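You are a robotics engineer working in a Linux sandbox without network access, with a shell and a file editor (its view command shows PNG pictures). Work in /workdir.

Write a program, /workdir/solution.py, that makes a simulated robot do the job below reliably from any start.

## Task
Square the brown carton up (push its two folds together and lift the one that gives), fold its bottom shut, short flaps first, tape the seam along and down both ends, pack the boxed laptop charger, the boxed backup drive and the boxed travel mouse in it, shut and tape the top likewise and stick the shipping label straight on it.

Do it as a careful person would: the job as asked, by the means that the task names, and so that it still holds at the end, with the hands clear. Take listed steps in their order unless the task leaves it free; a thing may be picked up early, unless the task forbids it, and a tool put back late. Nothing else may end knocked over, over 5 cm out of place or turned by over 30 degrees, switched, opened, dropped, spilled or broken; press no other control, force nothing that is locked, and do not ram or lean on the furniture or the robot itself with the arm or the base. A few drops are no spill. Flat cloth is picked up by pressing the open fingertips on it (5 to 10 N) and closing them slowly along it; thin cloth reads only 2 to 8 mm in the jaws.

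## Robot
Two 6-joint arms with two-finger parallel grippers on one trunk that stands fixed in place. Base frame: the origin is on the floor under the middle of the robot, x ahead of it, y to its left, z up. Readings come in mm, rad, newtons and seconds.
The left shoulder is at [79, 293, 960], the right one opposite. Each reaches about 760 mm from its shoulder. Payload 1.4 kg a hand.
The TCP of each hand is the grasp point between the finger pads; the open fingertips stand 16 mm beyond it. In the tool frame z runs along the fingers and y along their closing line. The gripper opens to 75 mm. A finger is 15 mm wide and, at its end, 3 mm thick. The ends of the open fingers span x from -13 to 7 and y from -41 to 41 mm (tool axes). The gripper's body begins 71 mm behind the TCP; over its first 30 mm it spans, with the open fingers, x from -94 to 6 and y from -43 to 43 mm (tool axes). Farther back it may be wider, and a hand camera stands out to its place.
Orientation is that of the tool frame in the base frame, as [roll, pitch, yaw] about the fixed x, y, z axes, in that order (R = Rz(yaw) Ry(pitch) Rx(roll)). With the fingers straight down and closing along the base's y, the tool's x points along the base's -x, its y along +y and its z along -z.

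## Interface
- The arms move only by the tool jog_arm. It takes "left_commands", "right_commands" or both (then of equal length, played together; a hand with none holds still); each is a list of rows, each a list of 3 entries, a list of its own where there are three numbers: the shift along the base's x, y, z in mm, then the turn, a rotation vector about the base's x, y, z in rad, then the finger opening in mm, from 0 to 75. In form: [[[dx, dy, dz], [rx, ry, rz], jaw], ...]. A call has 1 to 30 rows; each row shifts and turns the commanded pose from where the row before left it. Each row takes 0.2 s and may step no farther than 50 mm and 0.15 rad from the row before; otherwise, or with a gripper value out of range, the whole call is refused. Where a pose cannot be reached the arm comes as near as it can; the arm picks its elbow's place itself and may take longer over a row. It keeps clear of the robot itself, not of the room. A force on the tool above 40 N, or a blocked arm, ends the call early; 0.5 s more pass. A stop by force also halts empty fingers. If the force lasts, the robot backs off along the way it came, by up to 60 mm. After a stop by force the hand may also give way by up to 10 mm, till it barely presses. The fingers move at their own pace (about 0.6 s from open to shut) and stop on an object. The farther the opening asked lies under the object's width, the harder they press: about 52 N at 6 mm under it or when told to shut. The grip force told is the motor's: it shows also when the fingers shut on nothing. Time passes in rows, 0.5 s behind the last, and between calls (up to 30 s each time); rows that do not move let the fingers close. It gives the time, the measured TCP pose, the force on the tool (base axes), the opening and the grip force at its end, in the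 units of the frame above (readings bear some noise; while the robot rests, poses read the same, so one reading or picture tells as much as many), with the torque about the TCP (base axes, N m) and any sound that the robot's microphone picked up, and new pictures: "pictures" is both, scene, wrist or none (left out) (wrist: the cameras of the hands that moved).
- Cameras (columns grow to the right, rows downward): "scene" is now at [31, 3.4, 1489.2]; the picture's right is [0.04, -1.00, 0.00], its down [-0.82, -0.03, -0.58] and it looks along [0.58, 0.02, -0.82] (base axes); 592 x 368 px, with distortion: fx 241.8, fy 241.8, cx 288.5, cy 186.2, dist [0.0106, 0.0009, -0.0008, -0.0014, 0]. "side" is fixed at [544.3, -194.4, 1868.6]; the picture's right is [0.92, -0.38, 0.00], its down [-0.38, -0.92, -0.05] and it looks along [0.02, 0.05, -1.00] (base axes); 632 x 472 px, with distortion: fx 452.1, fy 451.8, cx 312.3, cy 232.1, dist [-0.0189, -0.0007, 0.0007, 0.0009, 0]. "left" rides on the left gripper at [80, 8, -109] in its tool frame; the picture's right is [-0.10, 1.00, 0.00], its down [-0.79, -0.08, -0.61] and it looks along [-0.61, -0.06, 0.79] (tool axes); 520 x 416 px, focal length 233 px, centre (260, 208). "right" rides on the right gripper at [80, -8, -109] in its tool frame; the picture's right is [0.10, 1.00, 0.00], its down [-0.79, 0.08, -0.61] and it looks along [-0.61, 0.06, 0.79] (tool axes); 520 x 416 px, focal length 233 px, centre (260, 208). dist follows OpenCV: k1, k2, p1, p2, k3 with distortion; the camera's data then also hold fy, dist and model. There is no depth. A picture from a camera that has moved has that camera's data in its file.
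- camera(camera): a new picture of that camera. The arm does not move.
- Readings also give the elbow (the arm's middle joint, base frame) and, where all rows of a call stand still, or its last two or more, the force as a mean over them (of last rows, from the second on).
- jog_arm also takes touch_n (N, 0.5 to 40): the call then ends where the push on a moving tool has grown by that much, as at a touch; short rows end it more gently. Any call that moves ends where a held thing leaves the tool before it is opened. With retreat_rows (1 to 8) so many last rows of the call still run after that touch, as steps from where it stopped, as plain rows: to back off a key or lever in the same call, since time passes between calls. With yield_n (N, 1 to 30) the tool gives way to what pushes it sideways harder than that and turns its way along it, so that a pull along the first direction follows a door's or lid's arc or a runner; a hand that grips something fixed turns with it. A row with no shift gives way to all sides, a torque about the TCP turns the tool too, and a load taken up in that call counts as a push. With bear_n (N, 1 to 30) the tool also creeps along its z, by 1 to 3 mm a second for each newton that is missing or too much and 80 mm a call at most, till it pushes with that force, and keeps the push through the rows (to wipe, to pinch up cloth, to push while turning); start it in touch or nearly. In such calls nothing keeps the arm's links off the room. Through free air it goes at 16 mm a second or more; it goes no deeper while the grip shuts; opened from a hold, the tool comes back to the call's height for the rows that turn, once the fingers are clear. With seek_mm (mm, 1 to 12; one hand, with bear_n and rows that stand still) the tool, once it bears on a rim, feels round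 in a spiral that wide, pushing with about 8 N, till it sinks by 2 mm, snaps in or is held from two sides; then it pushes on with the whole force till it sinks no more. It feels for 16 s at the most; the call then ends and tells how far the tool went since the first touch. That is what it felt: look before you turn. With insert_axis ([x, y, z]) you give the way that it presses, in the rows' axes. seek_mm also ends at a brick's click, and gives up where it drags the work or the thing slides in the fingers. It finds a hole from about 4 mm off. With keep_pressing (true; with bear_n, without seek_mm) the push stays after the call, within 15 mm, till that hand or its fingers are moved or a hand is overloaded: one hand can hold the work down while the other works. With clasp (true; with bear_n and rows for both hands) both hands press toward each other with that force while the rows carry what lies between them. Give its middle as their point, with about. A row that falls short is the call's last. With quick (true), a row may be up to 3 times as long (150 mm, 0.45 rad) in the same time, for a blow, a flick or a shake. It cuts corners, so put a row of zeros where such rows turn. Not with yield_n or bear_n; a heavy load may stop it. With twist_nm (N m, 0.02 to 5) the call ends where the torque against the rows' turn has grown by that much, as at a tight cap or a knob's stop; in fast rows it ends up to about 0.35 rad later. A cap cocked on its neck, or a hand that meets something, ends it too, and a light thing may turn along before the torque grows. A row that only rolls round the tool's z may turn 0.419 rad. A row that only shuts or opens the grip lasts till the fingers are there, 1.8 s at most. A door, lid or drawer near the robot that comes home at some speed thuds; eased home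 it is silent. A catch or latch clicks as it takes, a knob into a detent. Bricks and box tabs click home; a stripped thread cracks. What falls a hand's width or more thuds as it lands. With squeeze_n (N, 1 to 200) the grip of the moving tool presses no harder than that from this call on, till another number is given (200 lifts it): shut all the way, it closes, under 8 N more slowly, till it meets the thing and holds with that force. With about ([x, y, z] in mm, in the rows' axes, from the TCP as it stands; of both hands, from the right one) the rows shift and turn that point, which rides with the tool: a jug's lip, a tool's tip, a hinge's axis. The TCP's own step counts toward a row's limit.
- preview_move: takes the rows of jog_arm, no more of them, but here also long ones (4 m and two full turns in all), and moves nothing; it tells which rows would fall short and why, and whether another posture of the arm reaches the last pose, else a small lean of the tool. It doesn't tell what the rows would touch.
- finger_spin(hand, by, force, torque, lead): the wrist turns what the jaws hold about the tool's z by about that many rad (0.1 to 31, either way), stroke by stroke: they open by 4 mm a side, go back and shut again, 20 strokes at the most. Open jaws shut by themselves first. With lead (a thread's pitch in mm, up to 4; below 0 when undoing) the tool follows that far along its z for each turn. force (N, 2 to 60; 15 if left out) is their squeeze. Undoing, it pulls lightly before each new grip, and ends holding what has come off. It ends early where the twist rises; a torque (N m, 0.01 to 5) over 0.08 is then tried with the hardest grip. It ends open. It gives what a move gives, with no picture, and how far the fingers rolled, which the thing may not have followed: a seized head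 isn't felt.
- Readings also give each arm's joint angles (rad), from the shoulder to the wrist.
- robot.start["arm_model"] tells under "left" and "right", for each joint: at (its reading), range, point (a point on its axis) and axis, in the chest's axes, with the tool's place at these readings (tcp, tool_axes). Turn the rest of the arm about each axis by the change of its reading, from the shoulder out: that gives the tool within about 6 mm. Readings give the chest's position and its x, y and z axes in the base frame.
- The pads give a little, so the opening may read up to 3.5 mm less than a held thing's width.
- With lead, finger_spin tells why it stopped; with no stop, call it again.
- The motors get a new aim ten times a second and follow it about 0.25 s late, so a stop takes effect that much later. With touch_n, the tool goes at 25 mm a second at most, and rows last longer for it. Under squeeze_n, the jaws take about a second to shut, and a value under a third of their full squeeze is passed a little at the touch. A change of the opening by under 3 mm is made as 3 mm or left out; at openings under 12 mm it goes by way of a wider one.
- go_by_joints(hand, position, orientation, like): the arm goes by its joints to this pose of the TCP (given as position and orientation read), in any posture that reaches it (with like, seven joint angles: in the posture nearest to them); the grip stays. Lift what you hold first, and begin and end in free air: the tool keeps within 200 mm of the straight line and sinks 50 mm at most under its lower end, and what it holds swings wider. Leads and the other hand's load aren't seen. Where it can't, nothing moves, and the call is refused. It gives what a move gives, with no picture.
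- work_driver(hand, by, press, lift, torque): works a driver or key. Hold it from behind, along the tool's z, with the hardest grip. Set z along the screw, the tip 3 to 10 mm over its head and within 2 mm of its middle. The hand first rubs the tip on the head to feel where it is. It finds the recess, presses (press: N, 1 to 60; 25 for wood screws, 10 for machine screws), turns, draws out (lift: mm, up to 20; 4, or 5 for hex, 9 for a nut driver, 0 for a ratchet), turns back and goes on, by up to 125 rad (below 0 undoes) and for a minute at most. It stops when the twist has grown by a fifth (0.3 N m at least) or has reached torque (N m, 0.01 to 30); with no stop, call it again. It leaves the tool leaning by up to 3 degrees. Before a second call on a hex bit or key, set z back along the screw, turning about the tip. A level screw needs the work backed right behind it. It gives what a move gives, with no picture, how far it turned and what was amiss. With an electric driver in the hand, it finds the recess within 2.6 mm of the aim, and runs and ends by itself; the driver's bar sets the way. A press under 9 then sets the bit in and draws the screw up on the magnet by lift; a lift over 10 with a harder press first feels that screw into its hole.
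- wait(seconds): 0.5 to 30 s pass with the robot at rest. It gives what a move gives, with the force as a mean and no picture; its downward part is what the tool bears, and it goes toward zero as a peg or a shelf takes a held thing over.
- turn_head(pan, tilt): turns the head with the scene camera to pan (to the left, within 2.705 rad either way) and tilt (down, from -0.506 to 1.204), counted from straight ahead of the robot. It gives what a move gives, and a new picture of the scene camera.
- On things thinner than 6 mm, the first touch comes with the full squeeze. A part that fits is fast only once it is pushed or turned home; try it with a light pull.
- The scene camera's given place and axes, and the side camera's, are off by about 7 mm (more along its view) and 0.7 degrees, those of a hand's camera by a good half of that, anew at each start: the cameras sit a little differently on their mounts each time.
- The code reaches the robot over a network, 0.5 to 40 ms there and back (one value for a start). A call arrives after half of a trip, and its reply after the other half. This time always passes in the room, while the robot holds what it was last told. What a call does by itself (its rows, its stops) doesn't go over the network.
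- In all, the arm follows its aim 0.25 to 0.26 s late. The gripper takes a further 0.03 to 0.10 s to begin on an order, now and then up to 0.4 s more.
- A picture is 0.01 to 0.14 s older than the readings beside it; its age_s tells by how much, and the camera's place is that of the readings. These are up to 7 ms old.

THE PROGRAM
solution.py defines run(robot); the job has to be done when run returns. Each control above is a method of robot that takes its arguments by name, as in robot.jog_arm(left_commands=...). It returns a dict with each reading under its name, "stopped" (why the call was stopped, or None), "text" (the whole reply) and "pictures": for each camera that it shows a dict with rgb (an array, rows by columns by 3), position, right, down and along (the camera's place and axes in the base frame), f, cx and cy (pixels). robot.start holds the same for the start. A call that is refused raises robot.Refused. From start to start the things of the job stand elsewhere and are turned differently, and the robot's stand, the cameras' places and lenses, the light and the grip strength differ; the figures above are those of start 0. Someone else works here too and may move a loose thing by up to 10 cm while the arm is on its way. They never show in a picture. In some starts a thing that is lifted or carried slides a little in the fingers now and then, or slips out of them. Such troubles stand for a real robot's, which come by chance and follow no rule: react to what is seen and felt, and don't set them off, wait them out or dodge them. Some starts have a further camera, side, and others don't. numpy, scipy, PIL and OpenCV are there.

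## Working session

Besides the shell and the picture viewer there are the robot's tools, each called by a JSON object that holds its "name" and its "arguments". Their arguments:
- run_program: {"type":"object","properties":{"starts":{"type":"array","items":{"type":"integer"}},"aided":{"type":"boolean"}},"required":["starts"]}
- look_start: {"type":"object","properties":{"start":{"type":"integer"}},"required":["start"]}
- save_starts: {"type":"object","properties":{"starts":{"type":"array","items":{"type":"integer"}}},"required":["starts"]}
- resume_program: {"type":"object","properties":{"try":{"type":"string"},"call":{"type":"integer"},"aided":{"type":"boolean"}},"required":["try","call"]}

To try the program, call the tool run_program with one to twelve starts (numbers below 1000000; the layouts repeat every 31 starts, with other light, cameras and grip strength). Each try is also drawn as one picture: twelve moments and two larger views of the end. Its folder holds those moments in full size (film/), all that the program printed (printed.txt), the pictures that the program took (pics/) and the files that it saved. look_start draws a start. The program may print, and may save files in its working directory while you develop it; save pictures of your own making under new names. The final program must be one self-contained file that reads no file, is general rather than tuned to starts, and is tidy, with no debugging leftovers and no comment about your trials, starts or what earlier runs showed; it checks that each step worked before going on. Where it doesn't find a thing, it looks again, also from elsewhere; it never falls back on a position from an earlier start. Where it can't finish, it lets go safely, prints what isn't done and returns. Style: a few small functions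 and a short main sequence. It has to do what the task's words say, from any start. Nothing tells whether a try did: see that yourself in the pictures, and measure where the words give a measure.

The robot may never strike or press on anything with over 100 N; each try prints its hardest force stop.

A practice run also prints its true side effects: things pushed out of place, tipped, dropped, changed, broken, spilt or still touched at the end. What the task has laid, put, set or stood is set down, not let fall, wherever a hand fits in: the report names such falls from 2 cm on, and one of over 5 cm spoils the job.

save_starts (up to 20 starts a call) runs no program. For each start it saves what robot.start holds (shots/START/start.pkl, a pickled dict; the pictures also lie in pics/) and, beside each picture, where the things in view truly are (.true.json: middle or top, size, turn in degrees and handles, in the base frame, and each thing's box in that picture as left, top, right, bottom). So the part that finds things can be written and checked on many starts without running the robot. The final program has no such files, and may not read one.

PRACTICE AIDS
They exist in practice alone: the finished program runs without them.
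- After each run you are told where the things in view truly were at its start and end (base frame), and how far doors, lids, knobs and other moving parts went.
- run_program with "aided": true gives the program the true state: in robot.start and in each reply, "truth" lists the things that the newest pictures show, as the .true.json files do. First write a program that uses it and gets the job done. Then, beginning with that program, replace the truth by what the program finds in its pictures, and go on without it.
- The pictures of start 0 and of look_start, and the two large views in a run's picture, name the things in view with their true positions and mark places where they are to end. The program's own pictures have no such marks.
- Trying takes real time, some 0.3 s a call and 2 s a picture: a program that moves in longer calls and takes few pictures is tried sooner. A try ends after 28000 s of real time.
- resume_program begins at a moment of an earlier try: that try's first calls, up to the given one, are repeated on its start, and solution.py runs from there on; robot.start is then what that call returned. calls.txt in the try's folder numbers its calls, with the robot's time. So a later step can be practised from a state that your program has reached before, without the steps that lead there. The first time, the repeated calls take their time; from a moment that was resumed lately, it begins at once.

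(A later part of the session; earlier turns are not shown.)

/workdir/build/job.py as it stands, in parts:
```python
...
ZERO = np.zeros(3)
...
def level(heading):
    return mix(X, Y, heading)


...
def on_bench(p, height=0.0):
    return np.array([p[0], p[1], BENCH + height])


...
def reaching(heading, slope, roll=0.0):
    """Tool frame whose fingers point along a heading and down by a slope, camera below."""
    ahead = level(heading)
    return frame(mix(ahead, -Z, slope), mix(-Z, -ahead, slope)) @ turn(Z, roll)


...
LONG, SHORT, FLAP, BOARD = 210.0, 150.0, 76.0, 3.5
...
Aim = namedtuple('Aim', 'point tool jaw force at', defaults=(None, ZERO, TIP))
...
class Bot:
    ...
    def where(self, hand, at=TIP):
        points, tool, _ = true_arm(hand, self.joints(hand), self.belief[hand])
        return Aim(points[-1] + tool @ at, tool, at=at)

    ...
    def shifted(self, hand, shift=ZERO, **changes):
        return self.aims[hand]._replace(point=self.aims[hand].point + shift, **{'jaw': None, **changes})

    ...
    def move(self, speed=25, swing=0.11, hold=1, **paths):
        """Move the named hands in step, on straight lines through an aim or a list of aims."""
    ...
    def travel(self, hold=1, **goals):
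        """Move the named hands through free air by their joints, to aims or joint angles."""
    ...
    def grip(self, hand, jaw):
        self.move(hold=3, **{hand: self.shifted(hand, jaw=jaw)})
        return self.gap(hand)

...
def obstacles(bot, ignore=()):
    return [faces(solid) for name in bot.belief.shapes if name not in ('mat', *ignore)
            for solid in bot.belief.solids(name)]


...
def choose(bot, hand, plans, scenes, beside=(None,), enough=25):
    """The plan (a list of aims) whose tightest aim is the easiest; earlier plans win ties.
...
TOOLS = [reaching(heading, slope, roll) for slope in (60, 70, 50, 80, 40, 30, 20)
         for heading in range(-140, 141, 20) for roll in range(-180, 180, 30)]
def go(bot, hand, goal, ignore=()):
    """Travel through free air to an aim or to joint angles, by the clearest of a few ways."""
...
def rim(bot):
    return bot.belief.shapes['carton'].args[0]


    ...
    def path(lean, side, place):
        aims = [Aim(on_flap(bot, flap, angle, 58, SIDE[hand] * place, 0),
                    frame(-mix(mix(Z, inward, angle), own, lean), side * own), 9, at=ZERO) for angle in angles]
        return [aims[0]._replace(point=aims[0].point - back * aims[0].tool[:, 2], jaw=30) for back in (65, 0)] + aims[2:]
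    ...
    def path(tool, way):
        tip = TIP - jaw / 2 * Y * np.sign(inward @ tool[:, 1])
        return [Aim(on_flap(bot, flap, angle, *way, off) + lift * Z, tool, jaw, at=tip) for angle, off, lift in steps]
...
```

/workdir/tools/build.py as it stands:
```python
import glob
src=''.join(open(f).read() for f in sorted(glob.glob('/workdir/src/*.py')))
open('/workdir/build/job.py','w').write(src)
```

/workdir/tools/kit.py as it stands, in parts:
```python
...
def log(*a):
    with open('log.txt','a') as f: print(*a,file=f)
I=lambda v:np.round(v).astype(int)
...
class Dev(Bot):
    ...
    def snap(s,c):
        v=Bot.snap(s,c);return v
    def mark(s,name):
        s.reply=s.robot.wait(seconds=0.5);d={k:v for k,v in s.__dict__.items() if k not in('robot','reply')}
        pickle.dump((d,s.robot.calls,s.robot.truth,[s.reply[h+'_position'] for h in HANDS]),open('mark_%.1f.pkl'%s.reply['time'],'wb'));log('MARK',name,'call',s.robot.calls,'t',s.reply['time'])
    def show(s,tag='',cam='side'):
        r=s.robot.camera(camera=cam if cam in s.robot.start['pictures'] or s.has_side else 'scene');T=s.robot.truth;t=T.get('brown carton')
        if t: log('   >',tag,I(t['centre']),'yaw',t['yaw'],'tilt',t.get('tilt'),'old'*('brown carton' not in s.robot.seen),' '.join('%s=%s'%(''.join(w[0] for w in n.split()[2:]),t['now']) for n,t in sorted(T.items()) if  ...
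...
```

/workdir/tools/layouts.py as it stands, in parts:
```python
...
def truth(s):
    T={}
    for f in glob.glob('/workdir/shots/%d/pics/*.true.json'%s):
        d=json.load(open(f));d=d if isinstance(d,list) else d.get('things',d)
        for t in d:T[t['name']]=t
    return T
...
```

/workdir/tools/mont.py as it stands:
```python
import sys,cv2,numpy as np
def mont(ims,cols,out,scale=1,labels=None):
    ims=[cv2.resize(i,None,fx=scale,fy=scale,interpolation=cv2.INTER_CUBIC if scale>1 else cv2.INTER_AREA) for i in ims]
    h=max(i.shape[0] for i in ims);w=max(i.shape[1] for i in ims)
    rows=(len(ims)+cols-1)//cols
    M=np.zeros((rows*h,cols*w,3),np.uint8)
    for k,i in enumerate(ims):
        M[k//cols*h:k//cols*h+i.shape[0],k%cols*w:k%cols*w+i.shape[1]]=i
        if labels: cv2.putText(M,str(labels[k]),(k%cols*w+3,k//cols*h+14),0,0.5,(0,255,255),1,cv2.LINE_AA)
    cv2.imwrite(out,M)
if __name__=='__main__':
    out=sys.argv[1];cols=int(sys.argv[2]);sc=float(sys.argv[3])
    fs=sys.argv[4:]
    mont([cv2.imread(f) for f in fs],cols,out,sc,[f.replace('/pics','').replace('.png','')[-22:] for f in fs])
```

```bash
cd /workdir && cat src/20_sight.py src/50_survey.py
```

```text
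# ---------------------------------------------------------------- estimating from pictures

Solid = namedtuple('Solid', 'colour corners')
ARM_SIGMA = np.r_[[0.009] * 3, [0.035] * 3, 8, 4, 3, [4] * 3, [0.006] * 3]
HEAD_SIGMA = np.r_[[7] * 3, [0.012] * 3]
JITTER = np.r_[[0.0022] * 3, [0.0042] * 3]


class Belief:
    """All that is estimated (arm errors, camera mounts, things), as one Gaussian in named blocks."""

    def __init__(self):
        self.mean, self.cov, self.slots, self.shapes = np.zeros(0), np.zeros((0, 0)), {}, {}

    def __getitem__(self, name):
        return self.mean[self.slots[name]]

    def set(self, name, value, sigma, shape=None):
        self.drop(name)
        self.slots[name] = len(self.mean) + np.arange(len(sigma))
        self.mean = np.r_[self.mean, np.broadcast_to(value, len(sigma))]
        self.cov = np.pad(self.cov, (0, len(sigma)))
        self.loosen(name, sigma)
        if shape:
            self.shapes[name] = shape

    def loosen(self, name, sigma):
        self.cov[self.slots[name], self.slots[name]] += np.square(sigma)

    def drop(self, name):
        self.shapes.pop(name, None)
        gone = self.slots.pop(name, None)
        if gone is not None:
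            self.mean = np.delete(self.mean, gone)
            self.cov = np.delete(np.delete(self.cov, gone, 0), gone, 1)
            self.slots = {k: v - len(gone) * (v[0] > gone[0]) for k, v in self.slots.items()}

    def solids(self, name):
        return self.shapes[name](self[name])


class View:
    """A picture, its colour classes, and where its camera is believed to be."""

    def __init__(self, camera, picture, joints=None, mount=None):
        self.camera, self.joints, self.mount = camera, joints, mount
        self.rgb = cv2.GaussianBlur(np.asarray(picture['rgb'], np.float32), (0, 0), 0.8)
        self.focal = np.array([picture['f'], picture.get('fy', picture['f'])])
        self.centre = np.array([picture['cx'], picture['cy']])
        self.dist = picture.get('dist', np.zeros(5))
        self.told = camera_pose(picture)
        self.eye, self.axes = self.told
        self.masks = {}

    def place(self, belief, jitter=0.0):
        """Put the camera where it is believed; returns how it moves with its block and jitter."""
        block = belief[self.camera]
        if self.joints is None:
            self.eye, self.axes = self.told[0] + block[:3], rot(block[3:]) @ self.told[1]
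            return np.eye(6), np.zeros((6, 6))
        points, tool, axes = true_arm(self.camera, self.joints + jitter, block)
        self.eye = points[-1] + tool @ (self.mount[0] + block[9:12])
        self.axes = tool @ rot(block[12:]) @ self.mount[1]
        by_joint = np.vstack([np.cross(axes, self.eye - points[:6]).T, axes.T])
        return np.hstack([by_joint, np.eye(6, 3), np.kron(np.eye(2), tool)]), by_joint

    def project(self, points):
        local = (points - self.eye) @ self.axes
        xy = local[..., :2] / np.maximum(local[..., 2:], 1.0)
        k1, k2, p1, p2, k3 = self.dist
        r2 = np.minimum(np.square(xy).sum(-1, keepdims=True), 4)
        skew = np.array([p2, p1])
        xy = xy * (1 + r2 * (k1 + r2 * (k2 + r2 * k3)) + 2 * (xy @ skew)[..., None]) + r2 * skew
        return self.centre + self.focal * xy

    def sample(self, image, points):
        return read_at(image, self.project(points))

    def bench_colour(self):
        ground = self.sample(self.rgb, bench_grid(0, 10)[25:60, 25:125]).reshape(-1, 3)
        ground = ground[ground.min(1) > 40]
        low, high = np.percentile(ground.min(1), [75, 92])
        return np.median(ground[(ground.min(1) >= low) & (ground.min(1) <= high)], 0)

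    def classify(self, bench_colour):
        """Sort the pixels by their colour relative to that of the bench top."""
        logs = np.log((self.rgb + 4) / (bench_colour + 4))
        red, blue, light = logs[..., 0] - logs[..., 1], logs[..., 2] - logs[..., 1], logs.mean(2)
        off_mat, off_roll = np.hypot(red + 0.385, blue + 0.07), red - 0.13 + 0.53 * blue
        masks = dict(
            mat=(off_mat < 0.08) & (light > -1.4),
            bench=(abs(red) < 0.09) & (abs(blue) < 0.12) & (light > -0.6),
            card=(np.hypot(red - 0.17, blue + 0.21) < 0.08) & (light > -1.8),
            blue=(blue > 0.2) & (red < -0.09),
            green=(red < -0.14) & (abs(blue - 0.39 * red - 0.07) < 0.09) & (off_mat > 0.06),
            orange=(red > 0.15) & (blue < -0.6 * red) & (off_roll > 0.02 - 0.5 * np.maximum(0, blue + 0.3)),
            tape=(red > 0.25) & (blue < -0.33) & (off_roll < 0.02) & (off_roll > -0.15),
            red=(red > 0.55) & (blue > -0.25),
            dark=(light < -0.8) & (abs(red + 0.03) < 0.15) & (blue > -0.11) & (blue < 0.21),
            white=(light > -0.3) & (abs(red + 0.04) < 0.06) & (blue > 0.045))
        masks['open'] = np.ones(red.shape, bool)
        if self.joints is not None:
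            blobs = cv2.connectedComponents(masks['dark'].astype(np.uint8))[1]
            hand = (blobs == np.bincount(blobs[-60:].ravel(), masks['dark'][-60:].ravel()).argmax())
            masks['open'] = cv2.dilate(hand.astype(np.uint8), np.ones((5, 5))) == 0
        self.masks = {name: (mask & masks['open']).astype(np.float32) for name, mask in masks.items()}

    def beside(self, colour):
        """What may lie next to the outline of a solid of this colour."""
        if colour in ('mat', 'white'):
            return self.masks['bench' if colour == 'mat' else 'dark']
        return self.masks['open'] * (1 - self.masks[colour]) * (1 - self.masks['dark'])


def camera_pose(picture):
    u, _, vt = np.linalg.svd(np.column_stack([picture[k] for k in ('right', 'down', 'along')]))
    return np.array(picture['position'], float), u @ vt


def read_at(image, pixels):
    return cv2.remap(image, pixels.astype(np.float32), None, cv2.INTER_LINEAR)


def bench_grid(height, step):
    x, y = np.meshgrid(np.arange(100, 850, step), np.arange(-850, 550, step), indexing='ij')
    return np.dstack([x, y, np.full(x.shape, BENCH + height)])


def prism(colour, outline, rise):
    """A convex solid: an outline and the same outline shifted by rise."""
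    return Solid(colour, np.vstack([outline, np.asarray(outline) + rise]))


def slab(colour, middle, half_a, half_b, rise):
    return prism(colour, middle + np.array([half_a + half_b, half_b - half_a,
                                            -half_a - half_b, half_a - half_b]), rise)


def faces(solid):
    """Outward normals and offsets of a solid's sides, then of its two ends."""
    first, second = np.split(solid.corners, 2)
    along = np.roll(first, -1, 0) - first
    normals = np.vstack([np.cross(along, second - first), [np.cross(along[0], along[1])] * 2])
    on_face = np.vstack([first, first[:1], second[:1]])
    normals *= (np.sign((normals * (on_face - solid.corners.mean(0))).sum(1))
                / np.linalg.norm(normals, axis=1))[:, None]
    return normals, (normals * on_face).sum(1)


def ray_depth(solid, eye, rays):
    """How far rays from the eye go before they meet the solid (inf where they miss it)."""
    normals, offsets = faces(solid)
    rate = rays @ normals.T + 1e-12
    depth = (offsets - normals @ eye) / rate
    enter, leave = np.where(rate < 0, depth, 0).max(1), np.where(rate > 0, depth, np.inf).min(1)
    return np.where(enter < leave, enter, np.inf)


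def outline_edges(solid, eye):
    """Index pairs of the corners between which the solid's outline runs."""
    normals, offsets = faces(solid)
    seen = normals @ eye > offsets
    n = len(seen) - 2
    return [pair for k in range(n) for pair, other in (
        ((k, (k + 1) % n), n), ((n + k, n + (k + 1) % n), n + 1), ((k, n + k), (k - 1) % n))
        if seen[k] != seen[other]]


def outline_points(view, solids, others):
    """Points on the visible outline: solid index, corner weights, outward direction, edge number."""
    corners = np.vstack([solid.corners for solid in solids])
    rows, first = [], 0
    for index, solid in enumerate(solids):
        for i, j in outline_edges(solid, view.eye):
            a, b = solid.corners[i], solid.corners[j]
            count = int(np.linalg.norm(b - a) / 7 + 0.5)
            if count:
                out = unit(np.cross(a - view.eye, b - view.eye))
                out *= np.sign(out @ (a - solid.corners.mean(0)))
                rows += [(index, first + i, first + j, (k + 0.5) / count, *out) for k in range(count)]
        first += len(solid.corners)
    rows = np.array(rows)
    index, i, j = rows[:, :3].astype(int).T
    weights = np.eye(first)[i] * (1 - rows[:, 3:4]) + np.eye(first)[j] * rows[:, 3:4]
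    rays = weights @ corners - view.eye
    pixels = view.project(weights @ corners)
    keep = (rays @ view.axes[:, 2] > 40) & (pixels > 4).all(1)
    keep &= (pixels < np.array(view.rgb.shape[1::-1]) - 5).all(1)
    rays += rows[:, 4:] * (rays @ view.axes[:, 2:]) * 3 / view.focal[0]
    colours = np.array([solid.colour for solid in solids])[index]
    for solid in solids + others:
        depth = ray_depth(solid, view.eye, rays)
        keep &= (depth > 0.995) & (np.isinf(depth) | (colours != solid.colour))
    return colours[keep], weights[keep], rows[keep, 4:], (i * first + j)[keep]


Match = namedtuple('Match', 'name weights pixels normals trust expected')


def match_outline(view, belief, name, reach):
    """Search across the thing's expected outline, up to reach pixels, for its colour's border."""
    solids = belief.solids(name)
    others = [solid for other in belief.shapes if other != name for solid in belief.solids(other)]
    colours, weights, outward, edge = outline_points(view, solids, others)
    if not len(edge):
        return Match(name, weights, np.zeros((0, 2)), np.zeros((0, 2)), np.zeros(0), 0)
    pixels = view.project(weights @ np.vstack([solid.corners for solid in solids]))
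    normals = outward @ view.axes[:, :2]
    normals /= np.linalg.norm(normals, axis=1)[:, None]
    steps = np.arange(-reach - 3, reach + 3.1, 0.5)
    lines = pixels[:, None] + steps[:, None] * normals[:, None]
    rgb = read_at(view.rgb, lines)
    slope = np.linalg.norm(rgb[:, 7:-5] - rgb[:, 5:-7], axis=2)
    score = np.zeros_like(slope)
    for colour in set(colours):
        border = read_at(view.masks[colour], lines)[:, :-12] * read_at(view.beside(colour), lines)[:, 12:]
        score[colours == colour] = (border * slope)[colours == colour]
    row, peak = np.arange(len(edge)), score.argmax(1).clip(1, score.shape[1] - 2)
    before, top, after = (slope[row, peak + k] for k in (-1, 0, 1))
    found = (score[row, peak] > 5) & (top >= before) & (top >= after)
    shift = steps[peak + 6] + 0.25 * (before - after) / np.minimum(before - 2 * top + after, -1e-3)
    crowd = np.bincount(edge, found)[edge]
    return Match(name, weights[found], (pixels + shift[:, None] * normals)[found], normals[found],
                 1 / (0.3 + 0.12 * crowd[found]), len(edge))


def corner_slopes(belief, name):
    """A thing's corners and their derivatives by its parameters."""
    def corners(values):
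        return np.vstack([solid.corners for solid in belief.shapes[name](values)])
    here = corners(belief[name])
    return here, np.dstack([(corners(belief[name] + step) - here) / 1e-3
                            for step in 1e-3 * np.eye(len(belief[name]))])


def misfit(view, belief, key, matches, shapes):
    """The matched points' distances from the outlines (pixels), and their Jacobian."""
    by_block, by_jitter = view.place(belief, belief[key])
    errors, jacobians = [], []
    for match in matches:
        corners, slopes = shapes[match.name]
        points = match.weights @ corners
        local = (points - view.eye) @ view.axes
        across = match.normals * view.focal / local[:, 2:]
        by_point = np.c_[across, -(across * local[:, :2]).sum(1) / local[:, 2]] @ view.axes.T
        by_camera = np.c_[-by_point, np.cross(by_point, points - view.eye)]
        jacobian = np.zeros((len(points), len(belief.mean)))
        jacobian[:, belief.slots[view.camera]] = by_camera @ by_block
        jacobian[:, belief.slots[key]] = by_camera @ by_jitter
        jacobian[:, belief.slots[match.name]] = np.einsum(
            'nk,nkp->np', by_point, np.tensordot(match.weights, slopes, 1))
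        errors.append(((view.project(points) - match.pixels) * match.normals).sum(1))
        jacobians.append(jacobian)
    return np.hstack(errors), np.vstack(jacobians)


def refine(belief, views, reaches, names=None, rough=False):
    """Fit the belief to the views; returns for each thing the share of its outline that fits."""
    names = names or list(belief.shapes)
    for key in range(len(views)):
        belief.set(key, 0, JITTER)
    prior, prior_info = belief.mean.copy(), np.linalg.inv(belief.cov)
    for reach in reaches:
        matches = []
        for key, view in enumerate(views):
            view.place(belief, belief[key])
            matches.append([match_outline(view, belief, name, reach) for name in names])
        for _ in range(3):
            shapes = {name: corner_slopes(belief, name) for name in names}
            info, pull, fits = prior_info.copy(), prior_info @ (belief.mean - prior), []
            for key, view in enumerate(views):
                errors, jacobian = misfit(view, belief, key, matches[key], shapes)
                weight = np.hstack([m.trust for m in matches[key]]) / (1 + (errors / (reach / 4)) ** 2)
                weight /= max(1, reach / 4) ** 2
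                info += jacobian.T @ (jacobian * weight[:, None])
                pull += jacobian.T @ (errors * weight)
                fits += np.split(abs(errors) < 1.5, np.cumsum([len(m.trust) for m in matches[key]])[:-1])
            belief.mean -= np.linalg.solve(info, pull)
    if not rough:
        belief.cov = np.linalg.inv(info)
    for key in range(len(views)):
        belief.drop(key)
    good = np.reshape([fit.sum() for fit in fits], (len(views), -1)).sum(0)
    expected = np.array([[m.expected for m in row] for row in matches]).sum(0)
    return dict(zip(names, good / (expected + 3)))


def top_view(views, colour, grid):
    """For each grid point, the share of the pictures that show this colour there."""
    votes, voters = 0, 0.3
    for view in views:
        rays = grid - view.eye
        good = (rays @ view.axes[:, 2] > 50) & (-rays[..., 2] > 0.35 * np.linalg.norm(rays, axis=2))
        votes = votes + good * view.sample(view.masks[colour], grid)
        voters = voters + good * view.sample(view.masks['open'], grid)
    return (votes / voters).astype(np.float32)


def search(views, shape, height, turns):
    """Slide and turn a shape's top view over the bench; returns its best [x, y, turn] and score."""
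    grid, best = bench_grid(height, 5), (None, -np.inf)
    colours = {solid.colour for solid in shape(ZERO)}
    maps = {colour: top_view(views, colour, grid) for colour in colours}
    half = int(max(np.hypot(*solid.corners[:, :2].T).max() for solid in shape(ZERO)) / 5) + 6
    for angle in turns:
        score = 0
        for colour in colours:
            stamp = np.zeros((2 * half + 1,) * 2, np.float32)
            for solid in shape([0, 0, angle]):
                hull = cv2.convexHull(np.round((solid.corners[:, 1::-1] / 5 + half) * 8).astype(np.int32))
                if solid.colour == colour or stamp.any():
                    cv2.fillConvexPoly(stamp, hull, float(solid.colour == colour), shift=3)
            rim = cv2.dilate(stamp, np.ones((9, 9))) - stamp
            score = score + cv2.filter2D(maps[colour], -1, (stamp - rim) / stamp.sum(),
                                         borderType=cv2.BORDER_CONSTANT) / len(colours)
        if score.max() > best[1]:
            best = np.r_[grid.reshape(-1, 3)[score.argmax(), :2], angle], score.max()
    return best


# ---------------------------------------------------------------- finding things

LOOKOUTS = {
    'left': [[-0.03, 0.17, 2.35, -0.34, 1.0, -1.58], [0.64, 0.64, 1.41, 0.59, 0.81, -1.64],
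             [0.65, 1.04, 0.84, 0.46, 1.23, 0.03], [1.21, 0.63, 1.3, 1.11, 2.16, -1.3],
             [0.98, 1.06, 0.77, 0.91, 2.31, -1.88], [1.0, 1.0, 0.81, 1.01, 2.31, 1.01],
             [0.66, 0.42, 1.81, 0.23, 1.72, 1.69], [0.4, -0.5, 2.54, 0.35, 1.58, 0.11],
             [0.03, 0.64, 1.8, 1.19, 0.57, 1.04]],
    'right': [[0.24, 0.37, 1.76, 0.7, 1.55, 0.54], [0.57, 1.12, 0.78, 1.3, 0.82, 0.99],
              [0.09, 0.38, 1.93, 0.4, 0.84, 1.42], [0.79, 0.51, 1.96, -0.41, 2.04, 1.45],
              [-0.49, -0.04, 2.5, -0.18, 1.44, 0.9], [-0.36, -0.24, 2.64, 0.09, 0.91, -0.82],
              [0.2, 0.77, 1.14, 1.11, 0.85, -1.86], [-0.37, 0.2, 1.89, 1.07, 1.54, -1.78],
              [0.94, 0.85, 1.26, 0.44, 2.17, -1.37]]}


def look_around(bot):
    """Pictures from the head, and from each hand in postures that span its joints."""
    bot.travel(left=REST, right=REST)
    views = [bot.snap('scene')]
    for hand in HANDS:
        for joints in LOOKOUTS[hand]:
            bot.travel(hold=2, **{hand: np.array(joints)})
            views.append(bot.snap(hand))
        bot.travel(**{hand: REST})
    return views


SOUGHT = {
    'mat': (mat_shape, 0, range(-45, 45, 3)),
    'carton': (flat_shape, 8, range(-150, 30, 3)),
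    'gun': (gun_shape, 48, range(-180, 180, 6)),
    'feeder': (feeder_shape, 75, range(-174, 0, 6)),
    **{name: (partial(item_shape, name), size[3] - 4, range(0, 180, 6)) for name, size in ITEMS.items()}}


def find(bot, views, name):
    """Search the pictures for a thing, and believe it to be where it shows best."""
    shape, height, turns = SOUGHT[name]
    pose, score = search(views, shape, height, turns)
    bot.belief.set(name, pose, [10, 10, 6], shape)
    return score


def survey(bot, views):
    for camera in ('scene',) + HANDS:
        bot.bench_colours[camera] = np.median([v.bench_colour() for v in views if v.camera == camera], 0)
    for view in views:
        view.classify(bot.bench_colours[view.camera])
    scores = {name: find(bot, views[:1], name) for name in ('mat', 'carton')}
    refine(bot.belief, views, (32, 24, 16, 10, 6), rough=True)
    scores.update({name: find(bot, views, name) for name in ('gun', 'feeder', *ITEMS)})
    bot.belief.set('carton', [*bot.belief['carton'], 2], [10, 10, 6, 0.3], tube_shape)
    return scores, refine(bot.belief, views, (12, 8, 6, 4, 4))


def watch(bot, name, target, slack, distance=260):
    """Look at a thing that may have moved by about slack, from the head and both hands."""
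    bot.belief.loosen(name, slack)
    for hand in HANDS:
        go(bot, hand, REST)
    views = [bot.snap('scene')]
    for hand in HANDS:
        go(bot, hand, choose(bot, hand, pointing_at(hand, target, distance), [obstacles(bot)],
                             [bot.where(other_hand(hand))])[0])
    bot.move(hold=1, **{hand: bot.shifted(hand) for hand in HANDS})
    views += [bot.snap(hand) for hand in HANDS]
    refine(bot.belief, views, (40, 28, 20, 14), [name], rough=True)
    return views, refine(bot.belief, views, (10, 6, 4, 4), ['mat', name])[name]


def glance(bot, hand, name, slack, reaches=(16, 10, 6, 4)):
    """Correct the belief by a picture from the hand as it hovers over a thing."""
    bot.belief.loosen(name, slack)
    return refine(bot.belief, [bot.snap(hand)], reaches)[name]
```

```bash
cd /workdir && cat src/60_gun.py src/62_square.py src/64_flaps.py src/66_tape.py src/68_turn.py
```

```text
# ---------------------------------------------------------------- handling the tape gun

HANDLE, ROLLER, GUN_MIDDLE = np.array([[-106, -26.5, 0], [103, -60, 0], [-16, -6.5, 0]])
GUN_WEIGHT = 4.5
CARRY_GRASP, WORK_GRASP = reaching(0, 80), reaching(0, 70, 180)


def gun_aim(pose, grasp, lift=0.0, jaw=None):
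    """The hand round the handle of a gun that lies at pose."""
    axes = turn(Z, pose[2])
    return Aim(on_bench(pose, 29 + lift) + axes @ HANDLE, axes @ grasp, jaw, at=ZERO)


def take_gun(bot, grasp):
    go(bot, 'right', gun_aim(bot.belief['gun'], grasp, 85, 60))
    bot.note('gun fit', glance(bot, 'right', 'gun', [3, 3, 2]))
    pose = bot.belief['gun']
    bot.move(15, right=[gun_aim(pose, grasp, 40), gun_aim(pose, grasp)])
    if not 17 < bot.grip('right', 0) < 27:
        raise Trouble('the tape gun is not in the hand')
    bot.belief.drop('gun')
    bot.loads['right'] = GUN_WEIGHT, grasp.T @ (GUN_MIDDLE - HANDLE)
    bot.move(15, right=gun_aim(pose, grasp, 45))


def lay_gun(bot, grasp, pose):
    bot.move(20, right=gun_aim(pose, grasp, 45))
    bot.move(8, right=gun_aim(pose, grasp, 1))
    bot.loads['right'] = 0.0, ZERO
    bot.move(hold=2, right=gun_aim(pose, grasp))
    bot.grip('right', 60)
    bot.belief.set('gun', pose, [4, 4, 3], gun_shape)
    bot.move(20, right=gun_aim(pose, grasp, 85))


# ---------------------------------------------------------------- squaring the carton up

def lower_tip(tool, jaw):
    return TIP - (jaw / 2 + 3) * Y * np.sign(tool[2, 1])


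def toward_low_fold(pose, slope):
    """Frame of the right hand as it works on the high fold."""
    heading = min(pose[2] + 180, 72)
    return frame(mix(level(heading), -Z, slope), level(heading + 90))


def stop_low_fold(bot):
    """Stand the left fingertips on the bench, as a stop for the low fold."""
    pose = bot.belief['carton']
    _, u, v = placed(pose)
    tool = frame(mix(u, -Z, 55), -v)
    stop = Aim(on_bench(creases(pose)[0] - 11 * u), tool, 0, at=lower_tip(tool, 0))
    go(bot, 'left', stop._replace(point=stop.point + 70 * Z))
    bot.move(15, left=stop._replace(point=stop.point + 6 * Z))
    bot.move(5, left=stop._replace(force=-3 * Z))
    bot.move(left=stop._replace(force=6 * u - 16 * Z))


def crack(bot, push):
    """Push the high fold toward the stop with a finger's edge, and lift it till the carton gives."""
    pose = bot.belief['carton']
    u = level(pose[2])
    high, tool = creases(pose)[2], toward_low_fold(pose, 55)
    under = lower_tip(tool, 0)
    edge, beside = 2 * TIP - under, on_bench(high + 18 * u)
    go(bot, 'right', Aim(beside + 70 * Z, tool, 0, at=under))
    bot.move(15, right=Aim(beside + 6 * Z, tool, at=under))
    bot.move(5, right=Aim(beside - 3 * Z, tool, None, -2 * Z, under))
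    height = high[2] + 0.5 + bot.where('right', under).point[2] - BENCH
    for _ in range(4):
        bot.move(12, hold=0, right=Aim(high + 30 * u + Z, tool, at=edge))
        bot.move(7, right=[Aim(high + out * u, tool, at=edge) for out in (25, -15)])
        miss = bot.where('right', edge).point[2] - height
        if abs(miss) < 1.3:
            break
        high[2] -= 0.8 * miss
    for force in (7, push):
        start = bot.where('right', edge).point
        bot.move(right=Aim(start, tool, None, -force * u - Z, edge))
    for angle in (8, 14, 20, 26, 36, 46):
        given = np.linalg.norm(bot.where('right', edge).point - start + 360 * u) < 349
        if angle < 30 or given:
            point = start + SHORT * (mix(u, Z, angle) - mix(u, Z, 2))
            bot.move(8, right=Aim(point, tool, None, -(6 if given else push) * mix(u, Z, angle / 2.5), edge))
    bot.move(12, right=Aim(start + 8 * u + 25 * Z, tool, at=edge))
    bot.move(right=Aim(start + 30 * u + 80 * Z, tool, 34, at=edge))
    bot.belief.mean[bot.belief.slots['carton'][3]] = 16 if given else 2
    glance(bot, 'right', 'carton', [5, 5, 2, 6], (30, 20, 12, 6, 4))
    bot.note('cracked', given, bot.belief['carton'])
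    return bot.belief['carton'][3] > 7


def fold_over(bot):
    """Fork the high fold and swing it up and well past square, so that it springs back to square."""
    pose = bot.belief['carton']
    u = level(pose[2])
    foot = creases(pose)[1]

    def fork(angle, force, out=0):
        slope = max(50, np.degrees(np.arccos(0.65 * np.sin(np.radians(angle)))) * (angle > 90))
        tool = toward_low_fold(pose, slope)
        point = foot + (153 - min(22, 4 + angle / 2)) * mix(u, Z, angle) + 2 * mix(-Z, u, angle)
        return Aim(point + out * u, tool, 34, force, lower_tip(tool, 28))
    bot.move(15, right=[fork(pose[3], ZERO, 25), fork(pose[3], ZERO), fork(pose[3], -5 * u)])
    bot.move(10, right=[fork(angle, -5 * u) for angle in np.linspace(pose[3], 75, 5)[1:]]
             + [fork(90, -4 * u - 8 * Z)])
    bot.move(left=bot.shifted('left', -6 * u + 4 * Z, force=ZERO))
    bot.move(left=bot.shifted('left', -70 * u + 100 * Z))
    go(bot, 'left', REST)
    bot.move(10, right=[fork(angle, -2 * u - 12 * Z) for angle in (105, 120, 130, 140)])
    bot.show('over')
    bot.move(12, right=[fork(angle, -6 * Z) for angle in (125, 110, 95)] + [fork(88, ZERO)])
    bot.move(15, right=bot.shifted('right', 60 * u + 45 * Z))
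    bot.belief.mean[bot.belief.slots['carton'][3]] = 87
    bot.note('tube', watch(bot, 'carton', on_bench(pose, 80), [10, 10, 5, 5])[1], bot.belief['carton'])


def tip_up(bot, place):
    """Lift the squared carton by its upper long bottom flap, and stand it on its top flaps."""
    pose = bot.belief['carton']
    ahead = placed(pose)[2]
    hinge = np.mean(creases(pose)[2:], 0) + BOARD / 2 * Z - WALL / 2 * ahead

    def pinch(hinge, ahead, slope, jaw=None):
        tool = frame(mix(ahead, -Z, slope), np.cross(ahead, Z))
        return Aim(hinge - 42 * tool[:, 2], tool, jaw, at=ZERO)
    go(bot, 'left', REST)
    go(bot, 'right', pinch(hinge - 85 * ahead + 30 * Z, ahead, 35, 75))
    bot.move(15, right=[pinch(hinge - back * ahead - down * Z, ahead, 32) for back, down in ((75, 12), (0, 12), (0, 0))])
    if not 0.7 < bot.grip('right', 0) < 8:
        bot.note('gap', bot.gap('right'))
    bot.move(12, right=pinch(hinge + 50 * Z + 10 * ahead, ahead, 55))
    ahead = level(place[2] - 90)
    foot = on_bench(place) - 78 * ahead
    bot.move(12, hold=2, right=pinch(foot + 244 * mix(Z, ahead, 8), ahead, 72))
    bot.move(8, right=[pinch(foot + 228 * mix(Z, ahead, angle), ahead, 72) for angle in (12, 22, 32, 40)])
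    bot.grip('right', 40)
    bot.move(15, right=bot.shifted('right', 70 * Z - 45 * ahead))
    bot.belief.set('carton', [*place, 0, 0, 0, 0, -12], [1] * 8, partial(box_shape, UPSIDE_DOWN))


# ---------------------------------------------------------------- folding flaps

LEFT_END, RIGHT_END, NEAR, FAR = range(4)


def rim(bot):
    return bot.belief.shapes['carton'].args[0]


def hinge(bot, flap):
    return hinges(rim(bot), bot.belief['carton'])[flap]


def on_flap(bot, flap, angle, reach, along, off):
    """A point off the middle plane of an upper flap that is folded in by an angle."""
    middle, half, inward = hinge(bot, flap)
    return middle + along * unit(half) + reach * mix(Z, inward, angle) + off * mix(-inward, Z, angle)


def scene_with(bot, angles):
    """The obstacles as they are once some flaps stand at other angles."""
    pose = bot.belief['carton']
    pose[4 + np.array(list(angles), int)] = list(angles.values())
    return obstacles(bot, ['carton']) + [faces(solid) for solid in box_shape(rim(bot), pose)]


def believe_flaps(bot, angles):
    for flap, angle in angles.items():
        bot.belief.mean[bot.belief.slots['carton'][4 + flap]] = angle


def believe_square(bot):
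    """The carton has been pushed square about its near wall."""
    middle = hinge(bot, NEAR)[0] + (SHORT + BOARD) / 2 * hinge(bot, NEAR)[2]
    bot.belief.mean[bot.belief.slots['carton'][[0, 1, 3]]] = *middle[:2], 0


def pinch_flap(bot, hand, flap, angles=(), places=(85, 75, 60), shared=2):
    """Pinch a long flap at the hand's own end and bear down; gives aims that swing it through some angles.

    The other hand stays where it is for the first few of the steps.
    """
    _, half, inward = hinge(bot, flap)
    own, now = SIDE[hand] * unit(half), bot.belief['carton'][4 + flap]
    angles = [now, now, *angles]

    def path(lean, side, place):
        aims = [Aim(on_flap(bot, flap, angle, 58, SIDE[hand] * place, 0),
                    frame(-mix(mix(Z, inward, angle), own, lean), side * own), 9, at=ZERO) for angle in angles]
        return [aims[0]._replace(point=aims[0].point - back * aims[0].tool[:, 2], jaw=30) for back in (65, 0)] + aims[2:]
    aims = choose(bot, hand, (path(lean, side, place) for place in places for lean in (70, 80, 60, 50, 40, 30, 20, 10, 0)
                              for side in (1, -1)), [scene_with(bot, {flap: angle}) for angle in angles],
                  [bot.where(other_hand(hand))] * shared + [None] * len(angles), 15)
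    go(bot, hand, aims[0])
    bot.move(12, **{hand: aims[1]})
    if not 0.7 < bot.grip(hand, 0) < 8:
        raise Trouble('the flap is not in the fingers')
    bot.move(**{hand: bot.shifted(hand, force=-3 * Z)})
    return [aim._replace(jaw=None, force=-3 * Z) for aim in aims[2:]]


def withdraw(bot, hand, jaw=None):
    """Ease off, open the jaws if told, and draw the hand back."""
    if jaw:
        bot.move(hold=3, **{hand: bot.shifted(hand, force=ZERO, jaw=jaw)})
    lift = 0 if jaw else 30
    bot.move(15, **{hand: bot.shifted(hand, lift * Z - 60 * bot.aims[hand].tool[:, 2], force=ZERO)})


def flap_path(bot, hand, flap, angles, ways, tools, jaw=0, others={}, beside=None):
    """Aims that swing a flap through some angles with a fingertip, by the clearest of the tools and ways.

    A way is the reach from the hinge and the place along it. With open jaws the flap stands
    between the fingers, and the outer finger pushes it. The last aim also has to suit the angles
    of other flaps, and an aim of the other hand, if these are given.
    """
    inward, now = hinge(bot, flap)[2], bot.belief['carton'][4 + flap]
    steps = [(now, 25, 45), (now, 25, 0), (now, 4, 0)] + [(angle, 2, 0) for angle in angles]

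    def path(tool, way):
        tip = TIP - jaw / 2 * Y * np.sign(inward @ tool[:, 1])
        return [Aim(on_flap(bot, flap, angle, *way, off) + lift * Z, tool, jaw, at=tip) for angle, off, lift in steps]
    scenes = [scene_with(bot, {flap: step[0]}) for step in steps[:-1]] + [scene_with(bot, {flap: angles[-1], **others})]
    mate = bot.where(other_hand(hand))
    return choose(bot, hand, (path(tool, way) for tool in tools for way in ways), scenes,
                  [mate] * len(scenes[1:]) + [beside or mate])


def follow(bot, hand, aims):
    go(bot, hand, aims[0])
    bot.move(12, **{hand: aims[1:]})
    bot.show(hand)


def straddling(closing, slopes, twists=(0,)):
    """Tool frames whose jaws close along a level direction."""
    ahead = np.cross(closing, Z)
    return [frame(fingers, side * np.cross(turn(Z, twist) @ closing, fingers)) for twist in twists for slope in slopes
            for fingers in [turn(Z, twist) @ mix(ahead, -Z, slope)] for side in (1, -1)]


def shut_short_flaps(bot):
    along = level(bot.belief['carton'][2])
    follow(bot, 'left', flap_path(bot, 'left', LEFT_END, (75, 96), [(55, s) for s in (-57, -40, 0)],
                                  [tool for tool in TOOLS if tool[2, 2] > -0.7]))
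    believe_flaps(bot, {LEFT_END: 90})
    follow(bot, 'right', flap_path(bot, 'right', RIGHT_END, (75, 95), [(66, s) for s in (-25, -30, -20)],
                                   straddling(along, (70, 75, 65, 80), (0, -10)), 75, {FAR: 50}))
    believe_flaps(bot, {RIGHT_END: 90})
    withdraw(bot, 'left')
    bot.show('covered')


def shut_long_flaps(bot):
    along = level(bot.belief['carton'][2])
    aims = pinch_flap(bot, 'left', FAR, (15, 30, 48, 64, 78), shared=5)
    bot.move(10, left=aims[:3])
    withdraw(bot, 'right')
    go(bot, 'right', REST)
    bot.move(10, left=aims[3:])
    cover = partial(flap_path, bot, 'left', NEAR, (55, 72, 90), [(55, s) for s in (50, 65)],
                    straddling(np.cross(along, Z), (50, 40, 60, 30), (0, 10, 20, -10)), 45)
    believe_flaps(bot, {FAR: 90})
    later = cover()[-1]
    believe_flaps(bot, {FAR: 78})
    aims = flap_path(bot, 'right', FAR, (80, 90), [(55, s) for s in (-35, -55)], TOOLS, beside=later)
    follow(bot, 'right', aims[:-1])
    withdraw(bot, 'left', 14)
    bot.show('left away')
    bot.move(12, right=[aims[-1], aims[-1]._replace(force=-8 * Z)])
    believe_flaps(bot, {FAR: 90})
    bot.show('far down')
    bot.move(10, left=pinch_flap(bot, 'left', NEAR, (15, 30, 48, 64, 78, 60, 40), shared=9))
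    believe_flaps(bot, {NEAR: 38})
    withdraw(bot, 'left', 30)
    bot.show('released')
    follow(bot, 'left', cover())
    believe_flaps(bot, {NEAR: 90})
    bot.move(left=bot.shifted('left', force=-12 * Z))
    withdraw(bot, 'right')
    go(bot, 'right', REST)
    bot.show('shut')


# ---------------------------------------------------------------- taping

END_WALL, ROLLER_PUSH = LONG / 2 + BOARD + 12, 8.0


def roller_aim(bot, along, height, tilt, force=ZERO):
    """The gun upright over the seam, its roller's axis so far along the carton and over its top.

    At tilt 0 the gun points straight down; with a negative tilt its handle leads the way.
    """
    pose = bot.belief['carton']
    ahead = level(pose[2])
    x, y = mix(-Z, ahead, tilt), mix(-ahead, -Z, tilt)
    point = on_bench(pose, rim(bot) + BOARD / 2 + height) + along * ahead
    return Aim(point, np.column_stack([x, y, np.cross(x, y)]) @ WORK_GRASP, None, force, WORK_GRASP.T @ (ROLLER - HANDLE))


class Roller:
    """Steers the gun's roller over the carton against the drag of the tape."""

    def __init__(self, bot):
        self.bot, self.shift, self.lead = bot, ZERO, ZERO

    def to(self, along, height, out=ZERO, push=ROLLER_PUSH, within=20):
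        """Bring the roller to a place; out is the normal of the face that it presses on."""
        bot = self.bot
        aim = roller_aim(bot, along, height, np.interp(along, [-100, 0, 100], [18, 0, -57]), -push * out)
        for _ in range(6):
            self.lead = self.lead - (self.lead @ out) * out
            bot.move(6, right=aim._replace(point=aim.point + self.shift + self.lead))
            miss = bot.where('right', aim.at).point - aim.point - self.shift
            self.shift = self.shift + 0.7 * (miss @ out) * out
            self.lead = np.clip(self.lead - 0.6 * miss, -25, 25)
            m = level(bot.belief['carton'][2]); F = np.array([m, np.cross(m, Z), Z])
            bot.note(along, height, 'miss', F @ miss, 'lead', np.round(F @ self.lead), 'shift', np.round(F @ self.shift))
            if abs(miss @ out) > 14 or np.linalg.norm(miss) > 30:
                break
            if np.linalg.norm(miss) < within:
                return
        raise Trouble('the roller has left its track')


# ---------------------------------------------------------------- turning the carton over

AXLE, CLASP = 114.0, 12.0


def roll_over(bot, place):
    """Clasp the carton by its ends and give it two quarter turns: the left hand drives, the right is a pivot."""
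    pose, solids = bot.belief['carton'], bot.belief.solids('carton')
    along, axle, around = level(pose[2]), on_bench(pose, AXLE), obstacles(bot, ['carton'])
    reach = (LONG / 2 + BOARD) * along
    heights = AXLE, SHORT / 2 + BOARD, UPSIDE_DOWN + BOARD - AXLE

    def stages(k):
        return [(on_bench(pose if k == 0 and angle < 60 else place, height), 90 * k + angle) for angle, height
                in ((0, heights[k]), (0, 150), (30, 155), (60, 155), (90, 150), (90, heights[k + 1]))]

    def scene(middle, angle):
        spin = turn(along, angle)
        return around + [(normals @ spin.T, offsets - normals @ axle + normals @ spin.T @ middle)
                         for normals, offsets in map(faces, solids)]

    def drive(k, lean, roll):
        tool = reaching(pose[2] + 180, 0, roll) @ turn(Y, lean)
        tip = TIP + 10 * np.sign(along @ tool[:, 0]) * -X
        return [Aim(middle + reach, turn(along, angle - 90 * k) @ tool, 60, at=tip) for middle, angle in stages(k)]

    def pivot(tool):
        tip = TIP + 10 * np.sign(along @ tool[:, 0]) * X
        return [Aim(middle - reach, tool, 0, at=tip) for k in (0, 1) for middle, _ in stages(k)]
    scenes = [[scene(*stage) for stage in stages(k)] for k in (0, 1)]
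    rights = choose(bot, 'right', (pivot(tool) for tool in sorted(TOOLS, key=lambda tool: -along @ tool[:, 2])
                                   if along @ tool[:, 2] > 0.4), scenes[0] + scenes[1], enough=15)
    go(bot, 'right', rights[0]._replace(point=rights[0].point - 30 * along))
    for k in (0, 1):
        lefts = choose(bot, 'left', (drive(k, lean, roll) for lean in (15, 25, 35, 45) for roll in range(0, 100, 10)),
                       scenes[k], enough=20)
        paths = {'left': lefts, 'right': rights[6 * k:6 * k + 6]}

        def both(step, off=0, push=0):
            return {hand: aims[step]._replace(point=aims[step].point + off * SIDE[hand] * along,
                                              force=-push * SIDE[hand] * along) for hand, aims in paths.items()}
        if k == 0:
            go(bot, 'left', both(0, 30)['left'])
        bot.move(12, **both(0, 20))
        bot.move(5, **both(0))
        bot.move(**both(0, 0, CLASP))
        for step in range(1, 6):
            bot.move(12, **both(step, 0, CLASP))
            bot.show()
        bot.move(**both(5))
        bot.move(10, **both(5, 20))
    bot.move(15, **{hand: bot.shifted(hand, 25 * SIDE[hand] * along + 60 * Z) for hand in HANDS})
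    bot.belief.set('carton', [*place, pose[2], 0, 0, 0, 0, 0], [1] * 8, partial(box_shape, UPRIGHT))
```

```bash
cd /workdir && cat tools/kit.py; echo ------; cat solution.py; echo -----; ls; ls tools; ls -d runs/* 2>/dev/null | tail -5; cat tools/lg; cat tools/last.py
```

```text
"dev harness: logging, truth, checkpoints"
import sys,os,glob,pickle,time,traceback
sys.path[:0]=['/workdir/build']
import job
from job import *
np.set_printoptions(precision=1,suppress=True,linewidth=200)
def log(*a):
    with open('log.txt','a') as f: print(*a,file=f)
I=lambda v:np.round(v).astype(int)
class Proxy:
    def __init__(s,robot): s.r=robot;s.start=robot.start;s.Refused=robot.Refused;s.calls=0;s.truth={};s.seen=set();s.note(robot.start)
    def note(s,r):
        if r.get('truth'): s.seen={t['name'] for t in r['truth']}
        for t in r.get('truth') or []: s.truth[t['name']]=t
    def __getattr__(s,n):
        def f(**k):
            r=getattr(s.r,n)(**k);s.calls+=1;s.note(r)
            for l in r.get('text','').split('\n'):
                if any(w in l.lower() for w in('sound','heard','microphone')): log('   ~',l[:150])
            return r
        return f
class Dev(Bot):
    def play(s,steps,hold,**k):
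        q0={h:s.readings(h) for h in steps}
        try: Bot.play(s,steps,hold,**k)
        except Trouble as e: log('  TROUBLE',str(e)[:100],[I(s.where(h).point) for h in steps]);raise
        fr=[f for f in traceback.extract_stack() if f.name not in('play','move','travel','grip')][-1]
        for h in steps if fr.name!='to' else ():
            a=s.aims[h];w=s.where(h,a.at);q,m=inverse(h,tcp_of(a),a.tool)
            log('%s:%d'%(fr.name[:9],fr.lineno),'%.0f'%s.reply['time'],h[0],I(w.point),'e',I(w.point-a.point),I(np.degrees(rotvec(w.tool@a.tool.T))),'F',I(s.force(h)),'g%.0f'%s.gap(h),'!!%d'%m if m<3 else '')
            with open('q.txt','a') as f: print(int(h=='left'),*inverse(h,*s.sent[h])[0],*s.readings(h),*steps[h][max(0,len(steps[h])-3)][0],*q0[h],np.linalg.norm(a.force),hold,file=f)
    def snap(s,c):
        v=Bot.snap(s,c);return v
    def mark(s,name):
        s.reply=s.robot.wait(seconds=0.5);d={k:v for k,v in s.__dict__.items() if k not in('robot','reply')}
        pickle.dump((d,s.robot.calls,s.robot.truth,[s.reply[h+'_position'] for h in HANDS]),open('mark_%.1f.pkl'%s.reply['time'],'wb'));log('MARK',name,'call',s.robot.calls,'t',s.reply['time'])
    def show(s,tag='',cam='side'):
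        r=s.robot.camera(camera=cam if cam in s.robot.start['pictures'] or s.has_side else 'scene');T=s.robot.truth;t=T.get('brown carton')
        if t: log('   >',tag,I(t['centre']),'yaw',t['yaw'],'tilt',t.get('tilt'),'old'*('brown carton' not in s.robot.seen),' '.join('%s=%s'%(''.join(w[0] for w in n.split()[2:]),t['now']) for n,t in sorted(T.items()) if 'now' in t and n in s.robot.seen and 'back wall' not in n and 'right wall' not in n and abs(t['now'])>1.5),[n for n in s.robot.seen if 'tape' in n and n!='red tape gun'] or '')
def begin(robot):
    p=Proxy(robot);st=robot.start
    if st['time']>0:
        found=[]
        for f in sorted(glob.glob('/workdir/runs/*/mark_*.pkl'))[::-1]:
            dt=abs(float(f.split('mark_')[1][:-4])-st['time'])
            if dt<.35:
                d,n,T,pos=pickle.load(open(f,'rb'));found.append((dt+max(np.abs(np.array(x)-st[h+'_position']).max() for h,x in zip(HANDS,pos)),len(found),f,d,n,T))
        if found and min(found)[0]<3:
            e,_,f,d,n,T=min(found)
            if e>.4:log('state mismatch',e,f)
            b=Dev.__new__(Dev);b.__dict__.update(d);b.robot=p;b.reply=st;p.calls=n;p.truth={**T,**p.truth};return b
        raise SystemExit('NO STATE %s %s %s'%(st['time'],st['left_position'],st['right_position']))
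    b=Dev(p);b.has_side='side' in st['pictures'];return b
def note(s,*a): log('   #',*a)
Dev.note=note
def truths(T):
    o={}
    for n,k in(('charger','boxed laptop charger'),('drive','boxed backup drive'),('mouse','boxed travel mouse'),('feeder','shipping label'),('carton','brown carton')):
        if k in T:o[n]=np.r_[T[k]['centre'][:2],T[k]['yaw']]
    if 'red tape gun' in T:t=T['red tape gun'];o['gun']=np.r_[(t['centre']+38.5*level(t['yaw'])+9.5*level(t['yaw']+90))[:2],t['yaw']]
    return o
def errs(belief,T):
    s=''
    for n,t in truths(T).items():
        if n in belief.slots:
            e=belief[n][:3]-t;e[2]=wrap(e[2],360 if n in('gun','feeder') else 180);s+=' %s %s'%(n[:2],e)
    return s
def pin(b):
    "shift the belief's gauge onto the truth (dev only)"
    T=truths(b.robot.truth);d=np.mean([T[n][:2]-b.belief[n][:2] for n in ITEMS],0);B=b.belief
    for n in B.slots:B.mean[B.slots[n][6:8] if n in HANDS else B.slots[n][:2]]+=d
    log('pinned',d,errs(B,b.robot.truth))

def guard(f):
    def run(robot):
        b=begin(robot)
        try: f(b)
        except (Trouble,AssertionError) as e:
            fr=traceback.extract_tb(e.__traceback__);log('FAILED',repr(e)[:150],[(x.name,x.lineno) for x in fr[1:4]]);b.show()
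    return run
class DryRobot:
    "kinematic stand-in: goes exactly where it is told"
    Refused=RuntimeError
    def __init__(s,b): s.b=b;s.truth={};s.seen=set();s.calls=0;s.t=0;s.start=dict(pictures={})
    def reply(s,**k):
        r=dict(time=s.t,stopped=None,text='')
        for h in HANDS:
            p,R=s.b.sent[h];r.update({h+'_position':p,h+'_orientation':Rotation.from_matrix(R).as_euler('xyz'),h+'_joint angles':np.insert(inverse(h,p,R)[0],2,0),h+'_finger_gap':max(s.b.jaws[h],s.gap),h+'_contact_force':ZERO})
        return r
    gap=2.5
    def jog_arm(s,**k): s.t+=.5+.2*len(k.get('left_commands',k.get('right_commands')));return s.reply()
    wait=reply
def dry(run,name=-1):
    "state of a checkpoint with a kinematic robot; pictures are skipped"
    f=sorted(glob.glob('/workdir/runs/%s*/mark_*.pkl'%run),key=lambda f:float(f.split('mark_')[1][:-4]))[name];d,n,T,pos=pickle.load(open(f,'rb'))
    b=Dev.__new__(Dev);b.__dict__.update(d);b.robot=DryRobot(b);b.robot.truth=T;b.reply=b.robot.reply();b.show=b.mark=lambda *a:None;b.snap=lambda c:None
    job.refine=lambda bel,v,r,names=None,rough=False:dict.fromkeys(bel.shapes,.6)
    os.chdir('/tmp');open('log.txt','w');return b
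------
import sys; sys.path.insert(0,'/workdir/tools')
from kit import *
@guard
def run(b):
    T=truths(b.robot.truth);log(T['feeder'],b.belief['feeder'])
    f=T['feeder'];o,u,v=placed(f);h=f[2]+90
    go(b,'right',REST)
    t=reaching(10,40);go(b,'right',Aim(np.array([640,-290,960.]),reaching(15,25),75));b.snap('right');go(b,'right',REST)
    end=o-57*v+75*Z
    for s,d,r in((45,110,0),(25,70,0)):
        t=reaching(h,s,r);go(b,'left',Aim(end-t@[-10,0,d],t,75));b.snap('left')
    t=reaching(h,20,90);go(b,'left',Aim(end-t@[0,0,60],t,30,at=ZERO));b.snap('left');b.mark('at label')
    b.move(8,left=Aim(end-t@[0,0,2],t,30,at=ZERO));b.snap('left');log(b.grip('left',0));b.snap('left')
    b.move(5,left=b.shifted('left',-20*v+6*Z));b.snap('left');b.show()
    b.move(8,left=b.shifted('left',-60*v+40*Z));b.snap('left');b.show();b.snap('scene');log(b.robot.truth['shipping label'],b.reply['text'][:80]);b.mark('label held')
-----
build
pics
runs
shots
solution.py
src
start0
tools
v
__pycache__
ba0.py
ba1.py
ba2.py
ba3.py
ba4.py
ba5.py
bl.py
build.py
cam.py
col.py
design.py
dev.py
edge.py
exp_sq.py
exp_sq2.py
exp_tip.py
geo.py
kfit.py
kin.py
kit.py
last.py
lay.py
layouts.pkl
layouts.py
lg
mont.py
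mv.py
off.py
plan_view.py
s1.py
s2.py
s3.py
s4.py
s5.py
s6.py
s7.py
steps.py
runs/054_start1
runs/055_start1
runs/056_start1
runs/057_start1
runs/058_start1
#!/bin/bash
cut -c1-${2:-200} $(ls -d /workdir/runs/* | tail -1)/log.txt | tail -${1:-60} | sed -E 's/ +/ /g; s/\[ /[/g; s/\.0([],  ])/\1/g'
import sys,glob,os,subprocess
# last.py N cols scale [pattern] [run]
n,cols,sc=sys.argv[1:4];pat=sys.argv[4] if len(sys.argv)>4 else ''
run=sys.argv[5] if len(sys.argv)>5 else sorted(glob.glob('/workdir/runs/*'))[-1]
fs=[f for f in sorted(glob.glob(run+'/pics/*.png')) if any(p in os.path.basename(f) for p in pat.split(','))][-int(n):]
subprocess.run(['python3','/workdir/tools/mont.py','/workdir/v/g.png',cols,sc]+fs);print(run,[os.path.basename(f) for f in fs])
```

```bash
cd /workdir && cat > solution.py <<'EOF'
import sys; sys.path.insert(0,'/workdir/tools')
from kit import *
def lab(b,tag):
    b.show(tag);t=b.robot.truth.get('shipping label');c=b.robot.truth['brown carton'];m=level(b.belief['carton'][2])
    d=np.array(t['centre'])-c['centre'];log(tag,'label',I([d@m,d@np.cross(Z,m),t['centre'][2]]),{k:v for k,v in t.items() if k not in('name','centre','box')})
@guard
def run(b):
    pose=b.belief['carton'];m=level(pose[2]);n=np.cross(Z,m);top=on_bench(pose,rim(b)+BOARD/2)+33*n
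    far=np.array([0,0,116.])
    def hold(slope,up): return Aim(top-57*m+up*Z,reaching(pose[2]-180,slope,90),None,at=far)
    b.move(left=b.shifted('left',80*Z))
    b.travel(left=hold(25,50));b.snap('left');lab(b,'over')
    b.move(8,left=hold(25,8));b.snap('left');lab(b,'touch')
    b.move(8,left=hold(14,0));b.snap('left');lab(b,'low');b.mark('low')
    def press(tool): return [Aim(top+s*m+up*Z,tool,0) for s,up in((-45,50),(-45,3),(0,3))]
    aims=choose(b,'right',map(press,[t for t in TOOLS if -0.5<t[:,2]@m<0.1 and t[2,2]<-.7]),[obstacles(b)],[b.where('left')])
    go(b,'right',aims[0]);b.move(10,right=aims[1]);b.move(right=aims[1]._replace(force=-8*Z));lab(b,'pressed');b.snap('left')
    b.move(8,right=aims[2]._replace(force=-8*Z));lab(b,'wiped');b.snap('left');b.mark('wiped')
    b.grip('left',12);b.snap('left');b.move(8,left=b.shifted('left',40*m+8*Z));b.snap('left');lab(b,'let go')
    b.move(left=b.shifted('left',50*m+50*Z));b.snap('left')
    b.move(8,right=b.shifted('right',50*m));b.move(right=b.shifted('right',60*Z,force=ZERO));b.snap('left');lab(b,'end')
EOF
python3 tools/build.py
```

```text
(no output)
```

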